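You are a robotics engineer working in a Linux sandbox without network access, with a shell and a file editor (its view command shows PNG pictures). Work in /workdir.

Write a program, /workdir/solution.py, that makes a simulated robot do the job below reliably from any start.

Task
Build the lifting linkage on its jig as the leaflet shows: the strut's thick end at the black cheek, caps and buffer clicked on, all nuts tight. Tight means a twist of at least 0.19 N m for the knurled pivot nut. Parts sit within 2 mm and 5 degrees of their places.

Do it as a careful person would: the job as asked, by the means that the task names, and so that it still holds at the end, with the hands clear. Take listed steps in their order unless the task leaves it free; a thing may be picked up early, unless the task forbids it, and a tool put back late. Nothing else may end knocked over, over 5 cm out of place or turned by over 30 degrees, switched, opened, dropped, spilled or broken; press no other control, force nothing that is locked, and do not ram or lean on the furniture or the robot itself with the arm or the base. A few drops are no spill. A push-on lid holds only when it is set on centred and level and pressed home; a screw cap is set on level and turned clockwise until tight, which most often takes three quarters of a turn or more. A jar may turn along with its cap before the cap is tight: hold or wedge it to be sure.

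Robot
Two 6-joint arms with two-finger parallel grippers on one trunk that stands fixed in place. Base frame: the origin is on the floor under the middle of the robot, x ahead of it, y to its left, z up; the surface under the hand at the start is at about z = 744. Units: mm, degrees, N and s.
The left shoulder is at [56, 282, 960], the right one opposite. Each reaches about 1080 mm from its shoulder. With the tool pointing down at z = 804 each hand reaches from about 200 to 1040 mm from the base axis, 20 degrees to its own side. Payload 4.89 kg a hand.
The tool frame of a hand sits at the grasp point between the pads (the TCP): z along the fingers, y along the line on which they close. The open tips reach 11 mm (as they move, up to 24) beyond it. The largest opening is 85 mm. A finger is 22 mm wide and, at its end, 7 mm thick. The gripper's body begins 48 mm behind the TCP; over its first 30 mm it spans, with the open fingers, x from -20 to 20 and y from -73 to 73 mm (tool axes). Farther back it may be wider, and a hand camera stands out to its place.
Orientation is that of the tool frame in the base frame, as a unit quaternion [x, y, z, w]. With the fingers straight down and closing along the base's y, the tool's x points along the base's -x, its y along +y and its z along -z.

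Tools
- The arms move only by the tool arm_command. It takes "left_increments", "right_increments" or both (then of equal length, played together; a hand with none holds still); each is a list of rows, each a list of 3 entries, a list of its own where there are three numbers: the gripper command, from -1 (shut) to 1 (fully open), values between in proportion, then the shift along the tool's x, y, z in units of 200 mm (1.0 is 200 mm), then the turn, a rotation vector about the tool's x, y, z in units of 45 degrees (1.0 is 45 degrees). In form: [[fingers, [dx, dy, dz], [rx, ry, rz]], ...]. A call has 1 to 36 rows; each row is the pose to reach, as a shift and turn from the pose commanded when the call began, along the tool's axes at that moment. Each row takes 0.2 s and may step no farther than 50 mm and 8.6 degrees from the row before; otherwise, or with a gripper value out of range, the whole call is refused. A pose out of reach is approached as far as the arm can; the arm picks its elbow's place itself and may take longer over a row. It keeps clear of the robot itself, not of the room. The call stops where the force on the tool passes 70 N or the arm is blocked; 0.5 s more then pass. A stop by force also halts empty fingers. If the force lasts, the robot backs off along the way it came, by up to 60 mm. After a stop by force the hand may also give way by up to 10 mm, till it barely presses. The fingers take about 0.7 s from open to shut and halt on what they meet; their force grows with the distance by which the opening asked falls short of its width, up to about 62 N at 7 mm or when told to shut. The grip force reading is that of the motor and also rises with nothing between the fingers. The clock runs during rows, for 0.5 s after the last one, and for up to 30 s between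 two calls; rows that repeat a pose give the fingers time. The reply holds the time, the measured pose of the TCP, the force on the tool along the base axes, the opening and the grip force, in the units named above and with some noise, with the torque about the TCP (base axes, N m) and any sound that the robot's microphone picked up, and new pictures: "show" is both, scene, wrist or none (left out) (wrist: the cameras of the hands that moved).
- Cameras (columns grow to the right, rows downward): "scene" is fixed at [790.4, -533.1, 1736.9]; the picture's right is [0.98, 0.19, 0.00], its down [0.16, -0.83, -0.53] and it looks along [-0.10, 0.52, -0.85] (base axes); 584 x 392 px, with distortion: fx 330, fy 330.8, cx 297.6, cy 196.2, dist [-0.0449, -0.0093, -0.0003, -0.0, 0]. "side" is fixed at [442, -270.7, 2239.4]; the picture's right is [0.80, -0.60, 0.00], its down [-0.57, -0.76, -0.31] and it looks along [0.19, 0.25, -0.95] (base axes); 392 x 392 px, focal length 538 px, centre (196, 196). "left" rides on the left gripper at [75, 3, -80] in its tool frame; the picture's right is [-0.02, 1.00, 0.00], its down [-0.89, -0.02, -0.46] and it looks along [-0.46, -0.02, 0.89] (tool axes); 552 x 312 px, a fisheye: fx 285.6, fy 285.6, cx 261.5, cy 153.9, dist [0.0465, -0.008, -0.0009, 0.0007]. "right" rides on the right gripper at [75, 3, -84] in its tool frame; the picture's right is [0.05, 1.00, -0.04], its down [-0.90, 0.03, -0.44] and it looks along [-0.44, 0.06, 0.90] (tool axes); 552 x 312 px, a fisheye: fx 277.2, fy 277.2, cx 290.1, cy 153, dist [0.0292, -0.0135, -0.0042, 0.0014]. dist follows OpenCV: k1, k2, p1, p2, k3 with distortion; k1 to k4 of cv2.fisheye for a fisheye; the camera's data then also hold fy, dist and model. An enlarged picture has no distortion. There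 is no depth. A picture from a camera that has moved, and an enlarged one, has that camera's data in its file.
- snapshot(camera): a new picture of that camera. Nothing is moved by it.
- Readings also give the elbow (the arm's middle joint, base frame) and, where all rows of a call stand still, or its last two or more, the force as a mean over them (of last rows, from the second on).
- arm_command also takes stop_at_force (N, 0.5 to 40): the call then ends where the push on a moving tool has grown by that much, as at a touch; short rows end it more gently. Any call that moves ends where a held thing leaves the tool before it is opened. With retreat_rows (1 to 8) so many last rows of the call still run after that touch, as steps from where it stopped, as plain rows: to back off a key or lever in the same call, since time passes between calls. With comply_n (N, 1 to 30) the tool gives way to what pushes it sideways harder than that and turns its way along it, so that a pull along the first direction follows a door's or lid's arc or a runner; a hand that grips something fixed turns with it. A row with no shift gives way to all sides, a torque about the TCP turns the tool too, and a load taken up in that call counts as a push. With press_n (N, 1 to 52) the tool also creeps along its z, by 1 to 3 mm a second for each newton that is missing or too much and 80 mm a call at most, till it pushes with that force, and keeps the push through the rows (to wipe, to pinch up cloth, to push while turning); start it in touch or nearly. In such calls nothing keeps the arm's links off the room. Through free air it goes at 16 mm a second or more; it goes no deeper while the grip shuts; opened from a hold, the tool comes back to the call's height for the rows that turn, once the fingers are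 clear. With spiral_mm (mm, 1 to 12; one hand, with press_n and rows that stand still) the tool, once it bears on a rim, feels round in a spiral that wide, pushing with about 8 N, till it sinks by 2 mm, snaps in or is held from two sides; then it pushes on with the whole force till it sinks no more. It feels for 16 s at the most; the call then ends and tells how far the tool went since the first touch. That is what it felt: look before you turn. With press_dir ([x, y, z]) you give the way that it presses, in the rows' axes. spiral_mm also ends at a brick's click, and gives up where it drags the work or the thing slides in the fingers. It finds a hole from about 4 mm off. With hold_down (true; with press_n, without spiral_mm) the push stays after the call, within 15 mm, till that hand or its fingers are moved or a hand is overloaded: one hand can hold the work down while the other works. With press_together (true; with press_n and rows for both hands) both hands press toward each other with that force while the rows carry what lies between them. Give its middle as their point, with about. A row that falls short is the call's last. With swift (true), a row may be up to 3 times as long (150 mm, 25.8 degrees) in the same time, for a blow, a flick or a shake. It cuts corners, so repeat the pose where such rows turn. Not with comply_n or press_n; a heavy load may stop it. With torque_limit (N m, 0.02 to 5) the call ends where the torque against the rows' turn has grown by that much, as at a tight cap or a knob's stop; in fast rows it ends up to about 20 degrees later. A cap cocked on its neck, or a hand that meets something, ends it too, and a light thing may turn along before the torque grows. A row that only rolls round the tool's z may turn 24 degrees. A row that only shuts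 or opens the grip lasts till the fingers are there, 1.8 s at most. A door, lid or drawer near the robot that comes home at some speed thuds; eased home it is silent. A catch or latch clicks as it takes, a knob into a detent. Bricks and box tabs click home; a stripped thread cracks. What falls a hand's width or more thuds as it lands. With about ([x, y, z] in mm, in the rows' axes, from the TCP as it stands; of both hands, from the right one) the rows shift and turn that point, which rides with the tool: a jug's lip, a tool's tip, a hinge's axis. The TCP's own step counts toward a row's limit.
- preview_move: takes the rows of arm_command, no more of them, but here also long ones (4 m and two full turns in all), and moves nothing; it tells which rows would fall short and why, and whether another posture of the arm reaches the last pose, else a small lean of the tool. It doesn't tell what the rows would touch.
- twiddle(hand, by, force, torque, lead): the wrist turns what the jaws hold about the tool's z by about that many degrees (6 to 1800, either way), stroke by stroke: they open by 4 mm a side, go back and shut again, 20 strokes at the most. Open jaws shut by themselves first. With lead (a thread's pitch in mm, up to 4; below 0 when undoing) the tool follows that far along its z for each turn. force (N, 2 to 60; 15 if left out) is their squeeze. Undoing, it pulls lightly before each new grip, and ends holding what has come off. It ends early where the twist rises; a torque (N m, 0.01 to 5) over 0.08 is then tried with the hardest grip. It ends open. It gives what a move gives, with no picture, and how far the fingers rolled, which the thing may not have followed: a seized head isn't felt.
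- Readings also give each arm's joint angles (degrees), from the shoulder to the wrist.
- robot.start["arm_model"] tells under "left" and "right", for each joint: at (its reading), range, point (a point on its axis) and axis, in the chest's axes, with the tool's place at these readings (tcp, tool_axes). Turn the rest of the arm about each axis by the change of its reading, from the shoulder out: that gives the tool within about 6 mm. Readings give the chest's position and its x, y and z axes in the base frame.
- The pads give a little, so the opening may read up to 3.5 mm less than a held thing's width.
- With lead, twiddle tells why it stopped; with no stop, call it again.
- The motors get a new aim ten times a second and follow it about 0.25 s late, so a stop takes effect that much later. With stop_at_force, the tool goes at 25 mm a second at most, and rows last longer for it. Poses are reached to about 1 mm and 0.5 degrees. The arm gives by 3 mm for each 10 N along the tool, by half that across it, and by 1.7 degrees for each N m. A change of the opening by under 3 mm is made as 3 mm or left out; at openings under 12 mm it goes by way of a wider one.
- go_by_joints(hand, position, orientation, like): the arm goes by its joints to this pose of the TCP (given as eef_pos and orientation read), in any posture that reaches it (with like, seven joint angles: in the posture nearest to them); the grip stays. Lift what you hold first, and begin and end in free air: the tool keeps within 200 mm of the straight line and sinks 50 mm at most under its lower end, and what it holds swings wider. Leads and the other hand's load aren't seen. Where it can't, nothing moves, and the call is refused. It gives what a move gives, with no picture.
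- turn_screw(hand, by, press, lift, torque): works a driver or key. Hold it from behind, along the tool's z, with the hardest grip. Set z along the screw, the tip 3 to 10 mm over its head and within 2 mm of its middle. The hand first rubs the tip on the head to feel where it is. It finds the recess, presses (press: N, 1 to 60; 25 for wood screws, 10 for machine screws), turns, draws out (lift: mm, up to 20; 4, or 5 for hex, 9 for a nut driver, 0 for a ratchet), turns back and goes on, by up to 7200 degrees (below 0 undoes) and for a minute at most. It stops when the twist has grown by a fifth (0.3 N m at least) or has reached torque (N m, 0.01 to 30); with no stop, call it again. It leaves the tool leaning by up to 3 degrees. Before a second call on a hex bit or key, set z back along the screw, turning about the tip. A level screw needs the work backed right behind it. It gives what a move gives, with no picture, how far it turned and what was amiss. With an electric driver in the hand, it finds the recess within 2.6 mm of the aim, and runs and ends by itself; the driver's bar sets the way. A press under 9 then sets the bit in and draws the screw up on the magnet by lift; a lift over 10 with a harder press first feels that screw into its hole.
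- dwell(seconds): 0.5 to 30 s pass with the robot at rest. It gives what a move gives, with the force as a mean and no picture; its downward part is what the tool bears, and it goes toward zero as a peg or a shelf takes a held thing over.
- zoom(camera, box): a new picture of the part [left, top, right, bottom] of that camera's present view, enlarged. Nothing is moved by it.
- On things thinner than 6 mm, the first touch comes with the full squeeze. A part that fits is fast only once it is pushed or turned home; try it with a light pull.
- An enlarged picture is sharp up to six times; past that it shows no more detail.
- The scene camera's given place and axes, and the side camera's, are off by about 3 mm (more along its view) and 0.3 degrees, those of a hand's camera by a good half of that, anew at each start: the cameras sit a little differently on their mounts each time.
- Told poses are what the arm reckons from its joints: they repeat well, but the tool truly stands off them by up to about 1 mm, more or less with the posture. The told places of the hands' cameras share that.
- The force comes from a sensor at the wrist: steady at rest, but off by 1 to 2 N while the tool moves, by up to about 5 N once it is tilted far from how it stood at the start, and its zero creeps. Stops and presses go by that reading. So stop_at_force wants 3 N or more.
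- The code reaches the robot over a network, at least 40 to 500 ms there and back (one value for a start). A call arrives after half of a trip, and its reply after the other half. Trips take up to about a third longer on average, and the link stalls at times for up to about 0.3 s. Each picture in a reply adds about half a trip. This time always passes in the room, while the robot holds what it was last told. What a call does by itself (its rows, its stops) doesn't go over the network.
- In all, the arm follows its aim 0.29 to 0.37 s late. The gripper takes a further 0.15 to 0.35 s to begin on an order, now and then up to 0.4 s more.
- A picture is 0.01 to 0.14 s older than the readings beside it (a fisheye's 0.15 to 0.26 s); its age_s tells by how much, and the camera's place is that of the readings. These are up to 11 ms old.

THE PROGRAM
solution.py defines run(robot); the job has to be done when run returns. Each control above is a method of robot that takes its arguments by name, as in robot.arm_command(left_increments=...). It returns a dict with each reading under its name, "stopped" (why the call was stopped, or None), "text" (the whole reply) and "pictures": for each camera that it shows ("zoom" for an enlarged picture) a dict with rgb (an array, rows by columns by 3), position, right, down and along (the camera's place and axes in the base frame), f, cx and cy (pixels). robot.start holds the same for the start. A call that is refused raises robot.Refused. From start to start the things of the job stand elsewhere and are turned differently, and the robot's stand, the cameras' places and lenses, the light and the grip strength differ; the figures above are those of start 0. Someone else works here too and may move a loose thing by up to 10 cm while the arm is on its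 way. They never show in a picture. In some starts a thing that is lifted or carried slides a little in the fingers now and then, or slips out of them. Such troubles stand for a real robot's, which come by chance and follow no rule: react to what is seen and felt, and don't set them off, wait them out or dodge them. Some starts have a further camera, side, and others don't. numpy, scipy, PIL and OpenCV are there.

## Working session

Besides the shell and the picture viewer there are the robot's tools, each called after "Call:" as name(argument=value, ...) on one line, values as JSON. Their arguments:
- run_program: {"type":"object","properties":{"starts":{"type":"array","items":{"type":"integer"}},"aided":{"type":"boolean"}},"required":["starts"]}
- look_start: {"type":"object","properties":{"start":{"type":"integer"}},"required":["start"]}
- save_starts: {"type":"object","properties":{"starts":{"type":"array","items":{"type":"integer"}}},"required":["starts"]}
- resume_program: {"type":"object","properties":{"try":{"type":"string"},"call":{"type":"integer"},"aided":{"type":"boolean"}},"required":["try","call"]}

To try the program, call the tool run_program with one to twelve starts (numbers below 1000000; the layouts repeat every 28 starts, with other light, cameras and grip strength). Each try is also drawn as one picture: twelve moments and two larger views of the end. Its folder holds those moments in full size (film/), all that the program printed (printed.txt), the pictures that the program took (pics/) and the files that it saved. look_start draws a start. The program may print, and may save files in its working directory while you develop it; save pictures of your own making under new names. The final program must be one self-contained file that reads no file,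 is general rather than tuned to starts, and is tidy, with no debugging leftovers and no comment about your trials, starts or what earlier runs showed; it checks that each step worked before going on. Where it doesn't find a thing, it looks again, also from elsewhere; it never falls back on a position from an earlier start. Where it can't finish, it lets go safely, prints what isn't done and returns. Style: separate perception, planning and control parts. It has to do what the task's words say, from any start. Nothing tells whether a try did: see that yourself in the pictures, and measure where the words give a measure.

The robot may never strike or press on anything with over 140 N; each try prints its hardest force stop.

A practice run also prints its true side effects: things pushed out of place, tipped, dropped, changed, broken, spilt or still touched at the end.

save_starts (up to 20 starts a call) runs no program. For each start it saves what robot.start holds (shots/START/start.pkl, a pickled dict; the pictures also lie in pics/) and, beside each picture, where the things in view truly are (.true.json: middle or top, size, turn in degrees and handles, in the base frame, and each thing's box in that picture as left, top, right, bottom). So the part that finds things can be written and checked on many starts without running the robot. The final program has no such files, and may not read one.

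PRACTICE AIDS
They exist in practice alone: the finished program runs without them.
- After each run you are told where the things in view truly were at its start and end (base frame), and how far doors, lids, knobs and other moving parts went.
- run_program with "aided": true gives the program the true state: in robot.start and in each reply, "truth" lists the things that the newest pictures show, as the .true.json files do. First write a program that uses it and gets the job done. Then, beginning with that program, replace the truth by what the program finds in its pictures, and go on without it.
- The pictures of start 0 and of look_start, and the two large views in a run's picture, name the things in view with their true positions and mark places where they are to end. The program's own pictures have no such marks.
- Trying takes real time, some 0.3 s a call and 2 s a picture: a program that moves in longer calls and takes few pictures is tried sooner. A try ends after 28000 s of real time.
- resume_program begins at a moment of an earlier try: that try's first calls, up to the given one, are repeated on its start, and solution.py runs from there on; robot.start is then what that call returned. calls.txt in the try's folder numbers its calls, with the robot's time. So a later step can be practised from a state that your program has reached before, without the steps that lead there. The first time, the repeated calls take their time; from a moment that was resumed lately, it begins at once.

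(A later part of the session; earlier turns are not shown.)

```bash
cd /workdir && ls && wc -l dev/src/* && tail -60 solution.py
```

```text
dev
log.txt
pics
runs
shots
solution.py
start0
tools
view
  189 dev/src/10_geometry.py
  270 dev/src/20_models.py
  295 dev/src/30_perception.py
  121 dev/src/35_survey.py
  116 dev/src/37_scene.py
   66 dev/src/40_reach.py
  194 dev/src/45_planner.py
  120 dev/src/50_control.py
  242 dev/src/55_fitter.py
  209 dev/src/60_job.py
 1822 total
Fitter.pick=_pick
_fg=Fitter.gap
def _gap(s,g): r=_fg(s,g); log('   gap %.2f'%r); return r
Fitter.gap=_gap
_idf=identify
def identify(views,kind,guess,screens):
    r=_idf(views,kind,guess,screens); m=Matcher(views,kind.edges,r.pose,screens+kind.solids.at(r.pose))
    FITS.append(dict(who='identify',views=[v.n for v,_,_ in m.shown],all=[v.n for v in views],edges=[np.float32(e) for _,e,_ in m.shown],guess=guess,pose=r.pose,kind=kind.name,screens=screens.prisms))
    log('   F%d identify'%(len(FITS)-1),[v.n for v in views]); return r
_sus=Scene.suspects
def _suspects(s,survey,kind):
    import gzip
    with gzip.open('scene%03d.pkl'%NCALL[0],'wb',compresslevel=1) as z: _P(z).dump((s,kind,[v.n for v in survey.views],survey.corner,survey.size,[v.camera.white for v in survey.views]))
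    r=_sus(s,survey,kind); log('   SUSPECTS',NCALL[0],[place_of(p).round().tolist() for p in r[:4]]); return r
Scene.suspects=_suspects
def restore(robot,path,call):
    import gzip
    u=_U(gzip.open(path)); u.robot=robot; job=u.load()
    for h in job.hands.values(): h.reply=robot.start
    NCALL[0]=call
    return job
go=run
def run(robot):
    t=time.time()
    try: go(Spy(robot))
    except Exception: log(traceback.format_exc())
    finally: savepics(); log('END real %.0f cpu %.0f mem %d'%(time.time()-t,time.process_time(),__import__('resource').getrusage(0).ru_maxrss/1024))


import random, os
_rng=random.Random(os.getcwd()); DROP=[None]; DROPPED=set()
P_DROP={'eye cap':1,'buffer':1,'flanged bush':.5,'knurled pivot nut':.6}
_ins=Fitter.insert
def _insert(s,leg,seat):
    if str(seat) not in DROPPED:
        DROPPED.add(str(seat))
        if _rng.random()<P_DROP.get(seat.kind.name,.5): DROP[0]=_rng.uniform(.2,1)
    return _ins(s,leg,seat)
Fitter.insert=_insert
_pl=Hand.play
def _play(s,poses,origin=None,**o):
    if DROP[0] is None: return _pl(s,poses,origin,**o)
    k=max(3,int(DROP[0]*len(poses))); DROP[0]=None
    steps=[inv(s.pose)@p for p in poses[:k]]
    rows=[[-1. if i<k-3 else min(1.,2*(s.opening+12)/FULL_OPENING-1),(place_of(t)/200).tolist(),(turn_of(t)/45).tolist()] for i,t in enumerate(steps)]
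    s.reply=s.robot.arm_command(**{s.side+'_increments':rows}); log('INJECT drop at',place_of(s.pose))
    s.asked_opening=s.opening
    return 'dropped on purpose'
Hand.play=_play
def _screw(s,goal): pass
Fitter.screw=_screw
_ls=Fitter.looks_seated
Fitter.looks_seated=lambda s,p: p.kind is NUT or _ls(s,p)
_b4=Job.build
def _b5(s,seat):
    try: _b4(s,seat)
    except Trouble as e:
        log('GIVEUP',seat)
        if seat.kind not in (CAP,BUFFER,NUT): raise
Job.build=_b5
```

```bash
cd /workdir && cat dev/src/10_geometry* dev/src/20_models*
```

```text
"""Builds the lifting linkage on its jig, in the order that the leaflet shows.

Perception fits edge models of the parts to pictures from the hands' cameras.
Planning picks a hand, a grasp and, where needed, a place to set a part down in between.
Control moves the hands and does the guarded contacts. The job ties these together.
Units are mm, degrees and N; a pose is a 4 x 4 matrix.
"""
from contextlib import suppress
from dataclasses import dataclass
from functools import cached_property
from itertools import product

import cv2
import numpy as np
from numpy.linalg import inv, norm
from scipy import ndimage
from scipy.optimize import least_squares
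from scipy.spatial.transform import Rotation

# ======================================================================================
# Geometry
# ======================================================================================

UP = np.array([0.0, 0.0, 1.0])


def shift(x=0.0, y=0.0, z=0.0):
    pose = np.eye(4)
    pose[:3, 3] = x, y, z
    return pose


def turn(x=0.0, y=0.0, z=0.0):
    """The pose of a rotation vector."""
    pose = np.eye(4)
    pose[:3, :3] = cv2.Rodrigues(np.radians([x, y, z], dtype=float))[0]
    return pose


def place_of(pose):
    return pose[:3, 3]


def turn_of(pose):
    return Rotation.from_matrix(pose[:3, :3]).as_rotvec(degrees=True)


def heading(pose):
    return np.degrees(np.arctan2(pose[1, 0], pose[0, 0]))


def angle_between(a, b):
    return np.degrees(np.arctan2(norm(np.cross(a, b)), a @ b))


def tilt_of(pose):
    return angle_between(pose[:3, 2], UP)


def swing(a, b):
    """The shortest rotation vector that takes direction a to direction b."""
    axis = np.cross(a, b)
    return axis / max(norm(axis), 1e-12) * angle_between(a, b)


def moved(pose, by=(0, 0, 0), turned=(0, 0, 0)):
    """The pose turned about its own origin and shifted, both along the outer frame's axes."""
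    result = turn(*turned) @ pose
    result[:3, 3] = place_of(pose) + by
    return result


def raised(pose, height):
    return shift(z=height) @ pose


def midway(first, second):
    return moved(first, (place_of(second) - place_of(first)) / 2, turn_of(second @ inv(first)) / 2)


def carry(pose, points):
    return np.asarray(points, float) @ pose[:3, :3].T + place_of(pose)


def lattice(*axes):
    return np.stack(np.meshgrid(*axes, indexing="ij"), -1).reshape(-1, len(axes)).astype(float)


class Solids:
    """A union of prisms with rounded corners, each given as (pose, half sizes, corner radius)."""

    def __init__(self, prisms=()):
        self.prisms = list(prisms)

    def __add__(self, other):
        return Solids(self.prisms + other.prisms)

    def at(self, pose):
        return Solids((pose @ own, half, corner) for own, half, corner in self.prisms)

    def near(self, point, reach):
        return Solids(p for p in self.prisms if norm(place_of(p[0]) - point) < reach + norm(p[1]))

    @cached_property
    def _arrays(self):
        return [np.array(column, np.float32) for column in zip(*self.prisms)]

    def distance(self, points):
        """The signed distance of each point from the union."""
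        if not self.prisms:
            return np.full(len(points), 1e3)
        poses, half, corner = self._arrays
        local = (np.float32(points) - poses[:, None, :3, 3]) @ poses[:, :3, :3]
        x, y, z = np.moveaxis(np.abs(local) - half[:, None], -1, 0)
        corner = corner[:, None]
        return self._outside(self._outside(x + corner, y + corner) - corner, z).min(0)

    @staticmethod
    def _outside(a, b):
        return np.sqrt(np.maximum(a, 0) ** 2 + np.maximum(b, 0) ** 2) + np.maximum(a, b).clip(None, 0)

    def skin(self, spacing=7.0):
        """Points along the upright faces of the prisms."""
        points = []
        for pose, half, corner in self.prisms:
            grid = lattice(*[np.linspace(-h, h, 2 * int(h / spacing) + 3) for h in half[:2]],
                           np.linspace(-half[2], half[2], int(2 * half[2] / spacing) + 2))
            grid = grid[np.isclose(abs(grid[:, :2]), half[:2]).any(1)]
            core = grid[:, :2].clip(corner - half[:2], half[:2] - corner)
            outward = grid[:, :2] - core
            grid[:, :2] = core + corner * outward / (norm(outward, axis=1, keepdims=True) + 1e-9)
            points.append(carry(pose, grid))
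        return np.vstack(points)

    def hide(self, points, eye):
        """Which points cannot be seen from the eye."""
        length = norm(eye - points, axis=1)
        rays = (eye - points) / length[:, None]
        gone = np.full(len(points), 0.8)
        hidden = np.zeros(len(points), bool)
        while (todo := np.flatnonzero(~hidden & (gone < length))).size:
            gap = self.distance(points[todo] + rays[todo] * gone[todo, None])
            hidden[todo] = gap < -0.25
            gone[todo] += np.maximum(gap, 0.8 + 0.03 * gone[todo].clip(None, 80))
        return hidden


def box(xs, ys, zs, corner=0.0):
    low, high = np.sort(np.array([xs, ys, zs], float)).T
    return Solids([(shift(*(low + high) / 2), (high - low) / 2, corner)])


def post(radius, zs, at=(0, 0)):
    return box(*[(middle - radius, middle + radius) for middle in at], zs, radius)


def union(solids):
    return sum(solids, Solids())


# An edge sample is a row: point (3), tangent (3) and, where the edge is a cylinder's outline,
# the signed radius by which it stands off that point on the cylinder's axis.

def ring(radius, z, at=(0, 0)):
    angles = np.linspace(0, 2 * np.pi, int(20 + 2 * radius), endpoint=False)
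    cos, sin, zero = np.cos(angles), np.sin(angles), 0 * angles
    return np.c_[at[0] + radius * cos, at[1] + radius * sin, z + zero, -sin, cos, zero, zero]


def line(start, end, spacing=2.5, radius=0.0):
    span = np.subtract(end, start, dtype=float)
    count = max(3, int(norm(span) / spacing))
    points = start + np.outer((np.arange(count) + 0.5) / count, span)
    return np.c_[points, np.tile(np.r_[span / norm(span), radius], (count, 1))]


def outline(radius, start, end, spacing=1.5):
    return np.vstack([line(start, end, spacing, sign * radius) for sign in (-1, 1)])


def frame(half_x, half_y, z, at=(0, 0), corner=1.0):
    x, y = half_x - corner, half_y - corner
    sides = [line((-x, s * half_y, z), (x, s * half_y, z)) for s in (-1, 1)]
    sides += [line((s * half_x, -y, z), (s * half_x, y, z)) for s in (-1, 1)]
    return edges_at(shift(*at), np.vstack(sides))


def edges_at(pose, edges):
    return np.c_[carry(pose, edges[:, :3]), edges[:, 3:6] @ pose[:3, :3].T, edges[:, 6]]
# ======================================================================================
# Models of the hand, the jig and the parts
# ======================================================================================

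FULL_OPENING = 85.4
FIRM = 52.0
POINTING_DOWN = turn(y=180)


def tip_reach(opening):
    """How far the fingertips stand beyond the TCP; the fingers swing on links."""
    return np.sqrt(57.5 ** 2 - (37 - (FULL_OPENING - opening) / 2) ** 2) - 33


def finger_solids(opening):
    """Both fingers and the palm, in the tool frame."""
    y, tip = opening / 2, tip_reach(opening)
    link = shift(0, 13.2, -77.5) @ turn(x=-np.degrees(np.arcsin((y - 5.7) / 57.5)))
    finger = (box((-11, 11), (y, y + 8), (tip - 38, tip))
              + box((-8, 8), (y + 8, y + 15), (tip - 32, tip - 10))
              + box((-14, 14), (y + 2, y + 22), (tip - 46, tip - 32))
              + box((-14, 14), (y + 14, y + 32), (-85, tip - 44))
              + box((-20, 20), (-6, 6), (0, 63.5)).at(link))
    return finger + finger.at(turn(z=180)) + box((-38, 38), (-42, 42), (-150, -66), 30)


def finger_points(opening):
    """Points on the hand's outside, its camera included, in the tool frame."""
    y, tip = opening / 2, tip_reach(opening)
    levels = ((0, 11, 8), (5, 11, 8), (10, 11, 13), (17, 11, 15), (25, 11, 17), (33, 14, 21),
              (40, 20, 25), (46, 20, 32), (60, 20, 34))
    finger = np.vstack([lattice(np.linspace(-x, x, 6), np.linspace(y, y + out, 3), [tip - back])
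                        for back, x, out in levels])
    body = lattice(np.linspace(-55, 100, 14), [-20, 0, 20], [-66])
    return np.vstack([finger, finger * (1, -1, 1), body])


POCKET_X, PIN_Y, EYE_X = 140.0, 42.0, 122.4
JIG_HEIGHT = 10.0
THREAD_PITCH, THREAD_LENGTH = 1.5, 9.0
JIG_HALF = (204.0, 84.0)
PINS = ((0, -PIN_Y), (0, PIN_Y))
COLUMN_STUD, HEAD_STUD, BUFFER_PEG = (18, -10), (-18, 10), (-14, 0)

# The jig's frame lies in the middle of its top face, with x from COLUMN to HEAD.
JIG_MARKS = np.vstack([frame(24, 50, 0, (s * POCKET_X, 0)) for s in (-1, 1)]
                      + [frame(30, 8, 0, (s * 62, -72)) for s in (-1, 1)]
                      + [ring(5.35, 0.2, at) for at in product((-194, 194), (-74, 74))])
JIG_RIM = frame(*JIG_HALF, 0, corner=8)
JIG_GUIDES = union((box((-35.3, 35.3), (62.3, 69.3), (0, 6.7))
                    + box((28.3, 35.3), (45, 62.3), (0, 6.7))
                    + box((-35.3, -28.3), (45, 62.3), (0, 6.7))).at(shift(x) @ turn(z=angle))
                   for x in (-POCKET_X, POCKET_X) for angle in (0, 180))
JIG_SOLIDS = JIG_GUIDES + box(*[(-half, half) for half in JIG_HALF], (-JIG_HEIGHT, 0), 6)


@dataclass(frozen=True, eq=False)
class Grasp:
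    tool: np.ndarray                # the tool's pose in the part's frame
    width: float
    cost: float

    @property
    def opening(self):
        return self.width + 7

    @cached_property
    def points(self):
        """The outside of the hand, open and shut, in the tool frame."""
        return np.vstack([finger_points(self.opening), finger_points(self.width)[::3]])


def grasps(at, width, floor, yaws=(0,), pitches=(0,), depth=7.0, cost=0.0, about=np.eye(4)):
    """Grasps of a point, pitched about the closing axis, with the fingertips kept above a floor."""
    result = []
    for yaw, pitch in product(yaws, sorted({sign * pitch for pitch in pitches for sign in (-1, 1)})):
        slant = np.radians(abs(pitch))
        beyond = min(depth, (at[2] - floor - 11 * np.sin(slant)) / np.cos(slant))
        aside = np.sign(pitch) * min(5.0, 11 * np.tan(slant)) * (beyond < 3)
        tool = (shift(*at) @ about @ turn(z=yaw) @ POINTING_DOWN @ turn(y=pitch)
                @ shift(aside, 0, beyond + abs(aside) * np.tan(slant) - tip_reach(width)))
        result.append(Grasp(tool, width, cost))
    return result


def plate_grasps():
    return [grasp for y in (0, -12, 12, -24, 24, -36, 36)
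            for grasp in grasps((0, y, 4.5), 56, 1.3, (-90, 90), (0, 8, 16), cost=(y / 16) ** 2)]


ROUND_PITCHES = (0, 8, 16, 24, 32, 40)


@dataclass(frozen=True, eq=False)
class Kind:
    """A kind of part. Its frame has z upward when the part is built in."""
    name: str
    count: int
    solids: Solids
    edges: np.ndarray
    face: float                     # height of the flat outline by which it is searched for
    colours: tuple                  # pairs of a colour's name and points that show it
    least_support: float            # below this, a fit from afar is taken for something else
    grasps: list
    pushes: tuple                   # where fingertips can push it home: x, y, z and their opening
    symmetries: tuple = (np.eye(4),)
    rests: tuple = (0.0,)           # heights of its frame over the bench, as it may be found

    @cached_property
    def radius(self):
        return norm(self.edges[:, :2], axis=1).max()

    @cached_property
    def skin(self):
        return self.solids.skin()

    @cached_property
    def middle(self):
        return np.array([0, 0, (self.skin[:, 2].max() / 2) if self.is_round else self.face])

    @cached_property
    def tumbles(self):
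        """The turns about its middle by which it may have come to lie after a fall."""
        if self.is_round:
            turns = [turn(z=angle) @ turn(y=tilt) for tilt in range(0, 181, 30)
                     for angle in (range(0, 360, 20 if tilt == 90 else 30) if tilt % 180 else [0])]
        else:
            depth, length = np.ptp(self.edges[:, 1::-1], axis=0)
            turns = [turn(x, y) for x in np.linspace(-20, 20, 3 + 2 * int(depth / 60))
                     for y in np.linspace(-16, 16, 3 + 2 * int(length / 50))]
        return [shift(*self.middle) @ turned @ shift(*-self.middle) for turned in turns]

    @property
    def footing(self):
        return self.colours[0][1]

    @property
    def is_round(self):
        return self.symmetries is ANY_TURN


ANY_TURN = tuple(turn(z=angle) for angle in range(0, 360, 15))
HALF_TURN = (np.eye(4), turn(z=180))
PLATE = box((-28, 28), (-62, 62), (0, 7.6), 5)
PLATE_RIM = frame(28, 62, 7.4, corner=6)


def pinned_cheek(name, colour, stud, pegs):
    solids = PLATE + post(7, (8, 15), stud) + post(4, (15, 28.3), stud)
    edges = [PLATE_RIM, ring(7, 14.6, stud), ring(4, 28.3, stud), ring(2.7, 29.6, stud)]
    for at in PINS:
        solids += post(6, (8, 39.7), at) + post(5, (39.7, 55.7), at)
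        edges += [ring(6, 39.7, at), ring(4.6, 55.7, at), ring(3.6, 56.5, at),
                  outline(6, (*at, 20), (*at, 38), 3)]
    for at in pegs:
        solids += post(4, (8, 15.6), at)
        edges += [ring(4, 15.6, at), ring(2.7, 17, at)]
    by_pin = [grasp for at in PINS for grasp in grasps(
        (*at, 33), 12, 10, range(0, 360, 45), (0, 15, 30), depth=12, cost=8)]
    by_pin = [grasp for grasp in by_pin
              if solids.distance(carry(grasp.tool, finger_points(grasp.opening))).min() > 2]
    return Kind(name, 1, solids, np.vstack(edges), 7.4,
                ((colour, lattice((-20, 20), (-54, -30, 30, 54), [8])),), 0.52, plate_grasps() + by_pin,
                tuple((*at, 56.5, 0) for at in PINS))


def outer_cheek(name, colour):
    edges = np.vstack([frame(28, 62, 8, corner=6)] + [ring(6.3, 8, at) for at in PINS])
    return Kind(name, 1, PLATE, edges, 8.0, ((colour, lattice((-18, 18), (-52, -20, 20, 52), [8])),),
                0.6, plate_grasps(), ((0, -19, 8, 0), (0, 19, 8, 0)), HALF_TURN, rests=(12.0, 0.0))


def linkage_bar():
    eyes = ((-POCKET_X, 0), (POCKET_X, 0))
    solids = box((-128, 128), (-13, 13), (0, 21.5)) + union(post(16.4, (0, 21), at) for at in eyes)
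    edges = [ring(*rim, at) for at in eyes for rim in ((9.9, 21), (10.9, 22), (16.4, 21.5))]
    edges += [line((-124, y, 21.5), (124, y, 21.5), 5) for y in (-12.9, 12.9)]
    holds = [grasp for x in (0, -15, 15, -30, 30)
             for grasp in grasps((x, 0, 12), 26, 3, pitches=(0, 10, 20), depth=9, cost=(x / 10) ** 2)]
    return Kind("linkage bar", 2, solids, np.vstack(edges), 21.5,
                (("metal", lattice(range(-120, 121, 30), [0], [22])),), 0.6, holds,
                ((-118, 0, 22, 0), (118, 0, 22, 0)), HALF_TURN)


def gas_strut():
    """Its frame lies on its axis between the eyes, with x from the thick end to the rod's."""
    eyes = ((-EYE_X, 0), (EYE_X, 0))
    solids = ((post(9.3, (-108.4, 19.5)) + post(3.9, (-114, 114))).at(turn(y=90))
              + union(post(9, (-3.3, 3.3), at) for at in eyes))
    edges = [ring(radius, side * z, at) for at in eyes for side in (-1, 1)
             for radius, z in ((4.4, 3.35), (5, 4), (8.4, 4), (9, 3.35))]
    edges += [outline(9.3, (-105, 0, 0), (17, 0, 0), 2.5), outline(3.9, (24, 0, 0), (104, 0, 0), 3)]
    edges += [edges_at(turn(y=90), ring(9.4, x)) for x in (-60, -31.5)]
    colours = (("black", lattice((-100, -85, -70, -20, -5, 10), [0], [0])),
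               ("white", lattice((-50, -46, -42), [0], [0])))
    holds = grasps((-30, 0, 0), 18.6, -11, (0, 180), (0, 12, 24))
    holds += [grasp for roll in range(-90, 90, 10)
              for grasp in grasps((-30, 0, 0), 18.6, -4, (0, 180), cost=2, about=turn(x=roll))]
    return Kind("gas strut", 1, solids, np.vstack(edges), 0.0, colours, 0.42, holds,
                ((-90, 0, 9.3, 0), (95, 0, 3.9, 0)), (np.eye(4), turn(x=180)), rests=(20.0, 12.0))


def plug(name, count, colour, radius, height, chamfer):
    """A closed plastic cylinder that is pushed on to a stud."""
    shoulder, top = height - chamfer, radius - chamfer
    edges = [ring(radius, shoulder), ring(top, height), ring(radius, 0.3), ring(4.6, 0),
             outline(radius, (0, 0, 1), (0, 0, shoulder))]
    return Kind(name, count, post(radius, (0, shoulder)) + post(top, (shoulder, height)),
                np.vstack(edges), shoulder, ((colour, ring(top / 2, height)[::4, :3]),), 0.56,
                grasps((0, 0, 0.6 * height), 2 * radius, 1.5, pitches=ROUND_PITCHES),
                ((0, 0, height, 0),), ANY_TURN)


COLUMN_CHEEK = pinned_cheek("pinned column cheek", "black", COLUMN_STUD, [BUFFER_PEG])
HEAD_CHEEK = pinned_cheek("pinned head cheek", "white", HEAD_STUD, [])
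OUTER_COLUMN_CHEEK = outer_cheek("outer column cheek", "black")
OUTER_HEAD_CHEEK = outer_cheek("outer head cheek", "white")
BAR = linkage_bar()
STRUT = gas_strut()
CAP = plug("eye cap", 2, "red", 7.9, 9.6, 1.1)
BUFFER = plug("buffer", 1, "yellow", 9.5, 19.6, 2.0)
BUSH = Kind("flanged bush", 4, post(14, (0, 2.7)) + post(9.5, (2.7, 23.7)),
            np.vstack([ring(13.9, 2.7), ring(9.5, 23.7), ring(8.3, 25.6), ring(6.9, 25.6),
                       ring(13.9, 0.3), ring(6.9, 0), outline(9.5, (0, 0, 8), (0, 0, 23))]),
            24.6, (("bronze", ring(8.2, 25)[::4, :3]), ("hole", ring(2, 25)[::5, :3])), 0.39,
            grasps((0, 0, 17), 19, 6, pitches=ROUND_PITCHES, depth=9), ((0, 0, 25.6, 15),), ANY_TURN)
NUT = Kind("knurled pivot nut", 4, post(13.9, (0, 12)), np.vstack([ring(5.3, 12), ring(13.8, 12)]),
           12.0, (("metal", ring(9.5, 12)[::4, :3]), ("hole", ring(1.5, 12)[::5, :3])), 0.63,
           grasps((0, 0, 7), 27.8, 2.5, pitches=ROUND_PITCHES), ((0, 0, 12, 15),), ANY_TURN)
KINDS = (COLUMN_CHEEK, HEAD_CHEEK, OUTER_COLUMN_CHEEK, OUTER_HEAD_CHEEK, BAR, STRUT,
         CAP, BUFFER, BUSH, NUT)

# Each colour as a share of white, and the least and the most by which the light may scale it.
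COLOURS = {"white": ((0.9, 0.88, 0.85), 0.7, 1.5), "black": ((0.25, 0.25, 0.25), 0.2, 1.6),
           "metal": ((0.55, 0.54, 0.52), 0.6, 2.0), "hole": ((0.05, 0.05, 0.04), 0.0, 4.0),
           "red": ((0.82, 0.26, 0.18), 0.6, 1.4), "yellow": ((0.95, 0.78, 0.2), 0.7, 1.4),
           "bronze": ((0.43, 0.36, 0.19), 0.6, 1.6)}


@dataclass(frozen=True, eq=False)
class Seat:
    """Where a part belongs, in the jig's frame."""
    kind: Kind
    where: str
    pose: np.ndarray
    entry: float                    # how far above its place the part first meets a pin or a guide
    force: float = 15.0             # the push that it may take to get there

    def __str__(self):
        return f"{self.kind.name} {self.where}"


def leaflet():
    """The seats in the order of the leaflet."""
    column, head = shift(-POCKET_X), shift(POCKET_X)
    studs = {"column": column @ shift(*COLUMN_STUD), "head": head @ shift(*HEAD_STUD)}
    rows = {"rear": PIN_Y, "front": -PIN_Y}
    pins = {f"on the {row} {end} pin": cheek @ shift(0, y)
            for end, cheek in (("column", column), ("head", head)) for row, y in rows.items()}
    slant = np.degrees(np.arctan2(*place_of(studs["head"])[1::-1]))
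    return [Seat(COLUMN_CHEEK, "in its pocket", column, 6.7),
            Seat(HEAD_CHEEK, "in its pocket", head, 6.7),
            Seat(STRUT, "on the studs", shift(z=19) @ turn(z=slant), 14.6),
            *(Seat(CAP, f"on the {end} stud", raised(stud, 23), 6.6, FIRM) for end, stud in studs.items()),
            Seat(BUFFER, "on its peg", column @ shift(*BUFFER_PEG, 8), 9.0, FIRM),
            *(Seat(BUSH, where, raised(pin, 8), 48.5) for where, pin in pins.items()),
            *(Seat(BAR, f"on the {row} bushes", shift(0, y, 11.2), 22.4, FIRM) for row, y in rows.items()),
            Seat(OUTER_COLUMN_CHEEK, "on its pins", raised(column, 33.6), 22.9),
            Seat(OUTER_HEAD_CHEEK, "on its pins", raised(head, 33.6), 22.9),
            *(Seat(NUT, where, raised(pin, 41.6), 14.9) for where, pin in pins.items())]
```

```bash
cd /workdir && cat dev/src/30_perception* dev/src/35_survey*
```

```text
# ======================================================================================
# Perception
# ======================================================================================

def sample(image, pixels):
    """Interpolated values at pixel places of shape (..., 2); zero outside the image."""
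    flat = np.float32(pixels).reshape(-1, 2)
    padded = np.resize(flat, (len(flat) // 512 + 1, 512, 2))
    values = cv2.remap(image, padded, None, cv2.INTER_LINEAR)
    return values.reshape(-1, *image.shape[2:])[:len(flat)].reshape(pixels.shape[:-1] + image.shape[2:])


def gradients(image):
    smooth = cv2.GaussianBlur(np.float32(image), (0, 0), 0.9)
    return cv2.Sobel(smooth, -1, 1, 0) / 8, cv2.Sobel(smooth, -1, 0, 1) / 8


def doubled(normals):
    """Unit vectors at twice the angle, so that opposite directions count alike."""
    x, y = normals[..., 0], normals[..., 1]
    return np.stack([x * x - y * y, 2 * x * y], -1)


def thin_edges(gx, gy, faint):
    """The ridges of a colour gradient as doubled directions, of a length from 0 (faint) to 1."""
    tensor = np.dstack([(gx * gx - gy * gy).mean(2), (2 * gx * gy).mean(2)])
    size, angle = cv2.cartToPolar(tensor[..., 0], tensor[..., 1])
    across = np.dstack([np.cos(angle / 2), np.sin(angle / 2)])
    here = np.float32(np.dstack(np.indices(size.shape)[::-1]))
    beside = [cv2.remap(size, here + s * across, None, cv2.INTER_LINEAR) for s in (-1, 1)]
    return np.float32(tensor * ((size >= np.maximum(*beside)) / (size + faint ** 2))[..., None])


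def widened(edges, width):
    wide = cv2.GaussianBlur(edges, (0, 0), width) * np.float32(np.sqrt(2 * np.pi) * width)
    return wide / np.maximum(norm(wide, axis=2, keepdims=True), 1)


class View:
    """An enlarged picture from a hand's camera, with what is known of that hand."""

    def __init__(self, picture, camera, opening):
        self.camera = camera
        self.rgb = picture["rgb"]
        self.focal = picture["f"]
        self.middle = np.array([picture["cx"], picture["cy"]]) - 0.5
        self.tool = camera.told_pose(picture) @ inv(camera.told_mount)
        self.fingers = finger_solids(opening).at(self.tool)

    @property
    def pose(self):
        return self.tool @ self.camera.mount

    @cached_property
    def gradients(self):
        return gradients(self.rgb)

    @cached_property
    def faint(self):
        """The gradient below which an edge is lost in the grain."""
        return max(2.0, 4 * float(np.median(np.sqrt((self.gradients[0][::4, ::4] ** 2).mean(2)))))

    @cached_property
    def edges(self):
        return thin_edges(*self.gradients, self.faint)

    @cached_property
    def uncovered(self):
        """1 where the picture shows the room and 0 where it shows the hand itself."""
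        mask = np.ones(self.rgb.shape[:2], np.uint8)
        for pose, half, _ in self.fingers.prisms:
            corners = carry(pose, lattice(*[np.linspace(-h - 2, h + 2, 5) for h in half]))
            corners = corners[carry(inv(self.pose), corners)[:, 2] > 5]
            cv2.fillConvexPoly(mask, cv2.convexHull(np.int32(self.project(corners))), 0)
        return np.float32(cv2.erode(mask, np.ones((7, 7)), borderValue=0))

    def project(self, points, pose=None):
        pose = self.pose if pose is None else pose
        local = (points - place_of(pose)) @ pose[:3, :3]
        return local[..., :2] / np.maximum(local[..., 2:], 1) * self.focal + self.middle

    def contains(self, points):
        pixels = self.project(points)
        return ((pixels > 4) & (pixels < np.array(self.rgb.shape[1::-1]) - 5)).all(-1)

    def colours(self, points):
        """The colours, as shares of white, at those of the points that the hand leaves in view."""
        pixels = self.project(points)
        return (sample(self.rgb, pixels) / self.camera.white)[sample(self.uncovered, pixels) > 0.9]

    def tinted(self, name):
        """1 where the picture has the hue of this colour, and else 0."""
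        def tint(rgb):
            return (rgb - rgb.mean(-1, keepdims=True)) / (rgb.mean(-1, keepdims=True) + 0.04)

        seen, wanted = tint(cv2.blur(self.rgb, (3, 3)) / self.camera.white), tint(np.array(COLOURS[name][0]))
        along = seen @ wanted / norm(wanted)
        return np.float32((along > 0.55 * norm(wanted)) & (along > 0.9 * norm(seen, axis=2)))

    def pixels_per_mm(self, point):
        return self.focal / carry(inv(self.pose), point)[2]

    def edge_points(self, edges):
        """Where these edge samples lie as seen from here; outlines depend on the viewpoint."""
        aside = np.cross(edges[:, 3:6], edges[:, :3] - place_of(self.pose))
        return edges[:, :3] + edges[:, 6:] * aside / norm(aside, axis=1, keepdims=True)

    def edge_normals(self, points, tangents):
        along = self.project(points + 0.1 * tangents) - self.project(points)
        return along[:, ::-1] * (-1, 1) / (norm(along, axis=1, keepdims=True) + 1e-12)

    def nearest_edges(self, pixels, normals, slack):
        """The way along each normal to the nearest clear edge, and a weight from 0 to 1 for it."""
        steps = np.arange(-int(2.5 * slack) - 2, int(2.5 * slack) + 3.0)
        path = pixels[:, None] + steps[:, None] * normals[:, None]
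        gx, gy = (sample(image, path) for image in self.gradients)
        nx, ny = normals.T[..., None, None]
        strength = np.sqrt(((gx * nx + gy * ny) ** 2 - (gx * ny - gy * nx) ** 2).mean(2).clip(0))
        before, here, after = strength[:, :-2], strength[:, 1:-1], strength[:, 2:]
        peak = (here >= before) & (here > after)
        ways = steps[1:-1] + peak * (before - after) / np.minimum(before - 2 * here + after, -1e-6) / 2
        weights = peak * here ** 2 / (here ** 2 + self.faint ** 2) * np.exp(-(ways / slack) ** 2 / 2)
        best = np.arange(len(ways)), weights.argmax(1)
        return ways[best], weights[best]


class HandCamera:
    """A hand's camera: where it sits on the tool, and how it renders white."""

    def __init__(self, picture, tool):
        self.lens = picture
        self.told_mount = inv(tool) @ self.told_pose(picture)
        self.mount = self.told_mount
        self.white = np.full(3, 230.0)

    @staticmethod
    def told_pose(picture):
        axes = np.column_stack([picture[name] for name in ("right", "down", "along")])
        return shift(*picture["position"]) @ turn(*turn_of(axes))

    def box_around(self, points):
        """The part of the fisheye's picture that holds these points of the tool frame."""
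        local = carry(inv(self.mount), points)
        aside = norm(local[:, :2], axis=1, keepdims=True) + 1e-9
        angle = np.arctan2(aside, local[:, 2:])
        bent = angle * (1 + self.lens["dist"][0] * angle ** 2)
        middle = np.array([self.lens["cx"], self.lens["cy"]])
        size = np.array(self.lens["rgb"].shape[1::-1])
        limits = np.maximum(middle - 190, 0), np.minimum(middle + 190, size)
        pixels = np.clip(middle + self.lens["f"] * bent * local[:, :2] / aside, *limits)
        half = np.clip(np.ptp(pixels, axis=0) / 2 + 12, 50, size / 2)
        centre = np.clip((pixels.min(0) + pixels.max(0)) / 2, half, size - half)
        return [int(value) for value in (*(centre - half), *(centre + half))]


@dataclass
class Fit:
    pose: np.ndarray
    support: float = 0.0            # share of the edges in view that the pictures bear out
    seen: int = 0                   # number of edge samples in view


class Matcher:
    """Fits an edge model to views. What is hidden is settled at the pose first guessed."""

    def __init__(self, views, edges, guess, screens):
        self.guess = guess
        self.shown = []
        for view in views:
            points = view.edge_points(edges_at(guess, edges))
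            clear = view.contains(points)
            clear[clear] = ~(screens + view.fingers).hide(points[clear], place_of(view.pose))
            if clear.sum() >= 12:
                self.shown.append((view, edges[clear], view.pixels_per_mm(points[clear].mean(0))))

    def scan(self, shifts, turns=np.zeros((1, 3)), blur=0.7):
        """How well the model matches for each turn and each shift of the guess."""
        scores = np.zeros((len(turns), len(shifts)))
        for view, edges, scale in self.shown:
            wide = widened(view.edges, max(1.0, blur * scale))
            for score, turned in zip(scores, turns):
                some = edges_at(moved(self.guess, turned=turned), edges[::1 + len(edges) // 200])
                points = view.edge_points(some)
                wanted = doubled(view.edge_normals(points, some[:, 3:6]))
                score += (sample(wide, view.project(points + shifts[:, None])) * wanted).sum(2).clip(0).mean(1)
        return scores

    def refine(self, start, freedom, slacks=(1.2, 0.8, 0.5, 0.35, 0.25, 0.25), axes=np.eye(3)):
        """Draws the model on to the nearest edges, which are sought ever more narrowly.

        Freedom gives the spread that is expected along and about the three axes.
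        """
        def posed(change):
            return moved(start, axes @ change[:3], axes @ change[3:])

        if not self.shown:
            return Fit(start)
        change, firmness = np.zeros(6), 1 / np.maximum(freedom, 1e-4) ** 2
        for slack in slacks:
            matrix, pull, weights = np.diag(firmness), -firmness * change, []
            poses = [posed(change + step) for step in np.vstack([np.zeros(6), 0.01 * np.eye(6)])]
            for view, edges, scale in self.shown:
                edges = edges_at(poses[0], edges)
                points = view.edge_points(edges)
                normals = view.edge_normals(points, edges[:, 3:6])
                pixels = np.array([view.project(carry(p @ inv(poses[0]), points)) for p in poses])
                slopes = ((pixels[1:] - pixels[0]) * normals).sum(2) / 0.01
                spread = max(1.0, slack * scale)
                ways, weight = view.nearest_edges(pixels[0], normals, spread)
                matrix += (slopes * weight) @ slopes.T / (2 * spread) ** 2
                pull += (slopes * weight) @ ways / (2 * spread) ** 2
                weights.extend(weight)
            change = change + np.linalg.solve(matrix, pull)
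        return Fit(posed(change), float(np.mean(weights)), len(weights))

    def search(self, shifts, freedom, axes=np.eye(3), turns=np.zeros((1, 3))):
        """The best fit that grows from the most promising shifts and turns, given along the axes."""
        shifts, turns = shifts @ axes.T, turns @ axes.T
        scores, fits = self.scan(shifts, turns), []
        for _ in range(3):
            row, column = np.unravel_index(scores.argmax(), scores.shape)
            fits.append(self.refine(moved(self.guess, shifts[column], turns[row]), freedom, axes=axes))
            scores[row, norm(shifts - shifts[column], axis=1) < 1.5] = -1
        return max(fits, key=lambda fit: fit.support)


def identify(views, kind, guess, screens):
    """The best fit of a part that lies near this guess, whichever way it has fallen."""
    step = 1.5 if kind.is_round else 2.5
    shifts = step * level_shifts(4, range(-6, 7, 2))
    starts, fits = [], []
    for tumble in kind.tumbles:
        pose = guess @ tumble
        scores = Matcher(views, kind.edges, pose, kind.solids.at(pose)).scan(shifts, blur=0.6 * step)[0]
        starts.append(Fit(moved(pose, shifts[scores.argmax()]), scores.max()))
    freedom = (4, 4, 4, 15, 15, 0 if kind.is_round else 4)
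    for fit in sorted(starts, key=lambda start: -start.support)[:10]:
        for slacks in (step * np.array([1.2, 1, 0.8, 0.6, 0.5]), (0.7, 0.5, 0.35, 0.25, 0.25)):
            fit = (Matcher(views, kind.edges, fit.pose, screens + kind.solids.at(fit.pose))
                   .refine(fit.pose, freedom, slacks, fit.pose[:3, :3]))
        fits.append(fit)
    return max(fits, key=lambda fit: fit.support * fit.seen / (fit.seen + 40))


def colours_agree(views, kind, pose):
    for name, points in kind.colours:
        seen = np.vstack([view.colours(carry(pose, points)) for view in views])
        if not len(seen):
            return False
        colour, (wanted, least, most) = np.median(seen, axis=0), COLOURS[name]
        lit = np.multiply(wanted, np.clip(colour @ wanted / norm(wanted) ** 2, least, most))
        if norm(colour - lit) > 0.04 + 0.07 * norm(lit) + 0.2 * np.ptp(lit):
            return False
    return True


def balance_white(camera, views, jig):
    """Takes the paper of the jig's labels as white."""
    labels = lattice(np.r_[-90:-33:2, 34:91:2], np.r_[-78:-65:2], [0])
    seen = np.vstack([view.colours(carry(jig, labels)) for view in views])
    camera.white = camera.white * np.percentile(seen, 75, axis=0)


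def level_shifts(reach, heights=(0,)):
    steps = np.arange(-reach, reach + 0.1)
    return lattice(steps, steps, heights)


def calibrate(camera, views, jig, felt_height=None):
    """Corrects the camera's place on its hand from views of the jig; returns the jig's pose."""
    sightings = []
    for view in views:
        matcher = Matcher([view], JIG_MARKS, jig, JIG_GUIDES.at(jig))
        fit = matcher.search(level_shifts(10, (-4, 0, 4)), (5, 5, 5, 0.5, 0.5, 0.5))
        if fit.support > 0.45:
            marks = matcher.shown[0][1][::3, :3]
            sightings.append((view, marks, view.project(carry(fit.pose, marks)), matcher.shown[0][2]))
    if len(sightings) < 3:
        return None

    def unpack(x):
        return (camera.told_mount @ shift(*x[:3]) @ turn(*x[3:6]),
                moved(jig, x[6:9], (0, 0, x[9])))

    def misses(x):
        mount, pose = unpack(x)
        errors = [((view.project(carry(pose, marks), view.tool @ mount) - pixels)
                   / (0.1 * scale * np.sqrt(len(marks)))).ravel()
                  for view, marks, pixels, scale in sightings]
        if felt_height is not None:
            errors.append([(pose[2, 3] - felt_height) / 0.1])
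        return np.concatenate(errors + [x[:3] / 3, x[3:6] / 0.3])

    camera.mount, pose = unpack(least_squares(misses, np.zeros(10)).x)
    return pose
class Survey:
    """Views from high up, laid over each other as maps of the bench with 1 mm cells."""

    def __init__(self, views, corner=(300, -820), size=(840, 1640)):
        self.views, self.corner, self.size = views, np.array(corner, float), size
        self._edge_maps = {}

    def _flattened(self, view, image, height):
        """An image from this view as a map of the plane at this height, and where that map is valid."""
        cells = lattice((0, 100), (0, 100)) + place_of(view.pose)[:2] - self.corner
        pixels = view.project(np.c_[cells + self.corner, np.full(4, height)])
        warp = cv2.getPerspectiveTransform(np.float32(pixels), np.float32(cells))
        return [cv2.warpPerspective(layer, warp, self.size) for layer in (image, view.uncovered)]

    def edge_map(self, height):
        """The edges on which the views agree if they lie at this height."""
        height = round(height)
        if height not in self._edge_maps:
            total = np.zeros((*self.size[::-1], 2), np.float32)
            count = np.zeros(self.size[::-1], np.float32)
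            for view in self.views:
                image, valid = self._flattened(view, view.rgb, height)
                x, y, width, depth = cv2.boundingRect(np.uint8(valid > 0.5))
                part = np.s_[y:y + depth + 1, x:x + width + 1]
                total[part] += thin_edges(*gradients(image[part]), view.faint) * valid[part][..., None]
                count += valid
            self._edge_maps[height] = np.float16(total / np.maximum(count, 1)[..., None])
        return np.float32(self._edge_maps[height])

    def matches(self, edges, height, headings, cell, number):
        """The best places (x, y, heading) for a flat outline at this height, searched cell by cell."""
        found = widened(self.edge_map(height), max(1.2, 0.8 * cell))[::cell, ::cell]
        rows, columns = found.shape[:2]
        edges = edges[np.linspace(0, len(edges) - 1, min(len(edges), 110)).astype(int)]
        rim = int(norm(edges[:, :2], axis=1).max() / cell) + 2
        layers = [np.pad(found[..., k], rim) for k in range(2)]
        best, best_heading = np.zeros((2, rows, columns), np.float32)
        for angle in headings:
            turned = edges_at(turn(z=angle), edges)
            score = np.zeros_like(best)
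            for (x, y), (a, b) in zip(np.int32(np.rint(turned[:, :2] / cell)) + rim,
                                      -doubled(turned[:, 3:5])):
                first, second = (layer[y:y + rows, x:x + columns] for layer in layers)
                score += cv2.addWeighted(first, a, second, b, 0)
            best_heading[score > best] = angle
            best = np.maximum(best, score)
        peaks = np.argwhere((best == ndimage.maximum_filter(best, 7)) & (best > 0.15 * len(edges)))
        peaks = sorted(map(tuple, peaks), key=lambda peak: -best[peak])[:number]
        return [(*(self.corner + cell * np.array(peak[::-1])), best_heading[peak]) for peak in peaks]

    def find_jig(self, heights):
        edges = np.vstack([JIG_MARKS, JIG_RIM])
        fits = []
        for height in heights:
            for x, y, angle in self.matches(edges, height, np.arange(0, 180, 2.0), 5, 2):
                for way_round in (0, 180):
                    guess = shift(x, y, height) @ turn(z=angle + way_round)
                    fits.append(Matcher(self.views, edges, guess, Solids())
                                .refine(guess, (9, 9, 15, 0, 0, 3), (5, 4, 3, 3, 2, 2, 2)))
        best = max(fits, key=lambda fit: fit.support, default=None)
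        return best.pose if best and best.support > 0.3 else None

    def find(self, kind, heights, tilt=1.5):
        """Fits of this kind of part lying about level with its frame at these heights, the best first."""
        flat = kind.edges[(abs(kind.edges[:, 2] - kind.face) < 3.5) & (abs(kind.edges[:, 5]) < 0.5)].copy()
        flat[:, :3] += flat[:, 6:] * np.cross(flat[:, 3:6], UP)
        cell = 1 if kind.is_round else 3
        headings = [0] if kind.is_round else np.arange(0, 360 if kind is STRUT else 180, 200 / kind.radius)
        freedom = (4, 4, 2, 0, 0, 0) if kind.is_round else (4, 4, 3, tilt, tilt, 3)
        fits = []
        for height in heights:
            for x, y, angle in self.matches(flat, height + kind.face, headings, cell, 12 + 8 * kind.count):
                for way_round in (0, 180) if len(kind.symmetries) == 1 else (0,):
                    guess = shift(x, y, height) @ turn(z=angle + way_round)
                    if colours_agree(self.views, kind, guess):
                        fits.append(Matcher(self.views, kind.edges, guess, kind.solids.at(guess))
                                    .refine(guess, freedom, (3, 2, 1.5, 1.2, 1.2)))
        return sorted(fits, key=lambda fit: -fit.support)

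    def find_by_hue(self, kind, heights):
        """Poses at which the views agree on a patch of this kind's colour, the clearest first."""
        masks = [view.tinted(kind.colours[0][0]) for view in self.views]
        best, best_height = np.zeros((2, *self.size[::-1]), np.float32)
        for height in heights:
            total, count = 0.0, 0.5
            for view, mask in zip(self.views, masks):
                patches, valid = self._flattened(view, mask, height + kind.middle[2])
                total, count = total + patches * valid, count + valid
            score = cv2.GaussianBlur((total / count) ** 3, (0, 0), 0.7 * kind.radius)
            best_height[score > best] = height
            best = np.maximum(best, score)
        peaks = np.argwhere((best == ndimage.maximum_filter(best, 15)) & (best > 0.03))
        fits = [Fit(shift(*self.corner + (x, y), best_height[y, x]), best[y, x]) for y, x in peaks]
        return sorted(fits, key=lambda fit: -fit.support)

    def bare_bench(self, height, things):
        """A map of where the bench is bare. Its colour is the commonest one around the things."""
        total, count = 0.0, 1e-6
        for view in self.views:
            image, valid = self._flattened(view, view.rgb, height)
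            weight = cv2.distanceTransform(np.uint8(valid > 0.9), cv2.DIST_L2, 3).clip(0, 60)[..., None]
            total, count = total + image / np.float32(view.camera.white) * weight, count + weight
        shades = np.log(np.float32(cv2.medianBlur(np.uint8(np.clip(200 * total / count, 1, 255)), 7)))
        shades -= np.median(shades[self.covered_by(things, 40)], axis=0)
        light = shades.mean(2)
        alike = (norm(shades - light[..., None], axis=2) < 0.1) & (abs(light) < 0.4)
        patches = cv2.connectedComponents(np.uint8(opened(alike, 2)))[1]
        return ~opened(patches != np.bincount(patches[patches > 0]).argmax(), 3)

    def covered_by(self, points, margin):
        """A map of the convex patch that holds these points, with a margin."""
        patch = np.zeros(self.size[::-1], np.uint8)
        hull = cv2.convexHull(np.int32(points[:, :2] - self.corner))
        cv2.fillConvexPoly(patch, hull, 1)
        return cv2.polylines(patch, [hull], True, 1, 2 * margin + 1) > 0


def opened(mask, radius):
    """The mask without what is too narrow for a disc of this radius."""
    disc = cv2.getStructuringElement(cv2.MORPH_ELLIPSE, (2 * radius + 1,) * 2)
    return cv2.morphologyEx(np.uint8(mask), cv2.MORPH_OPEN, disc) > 0
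```

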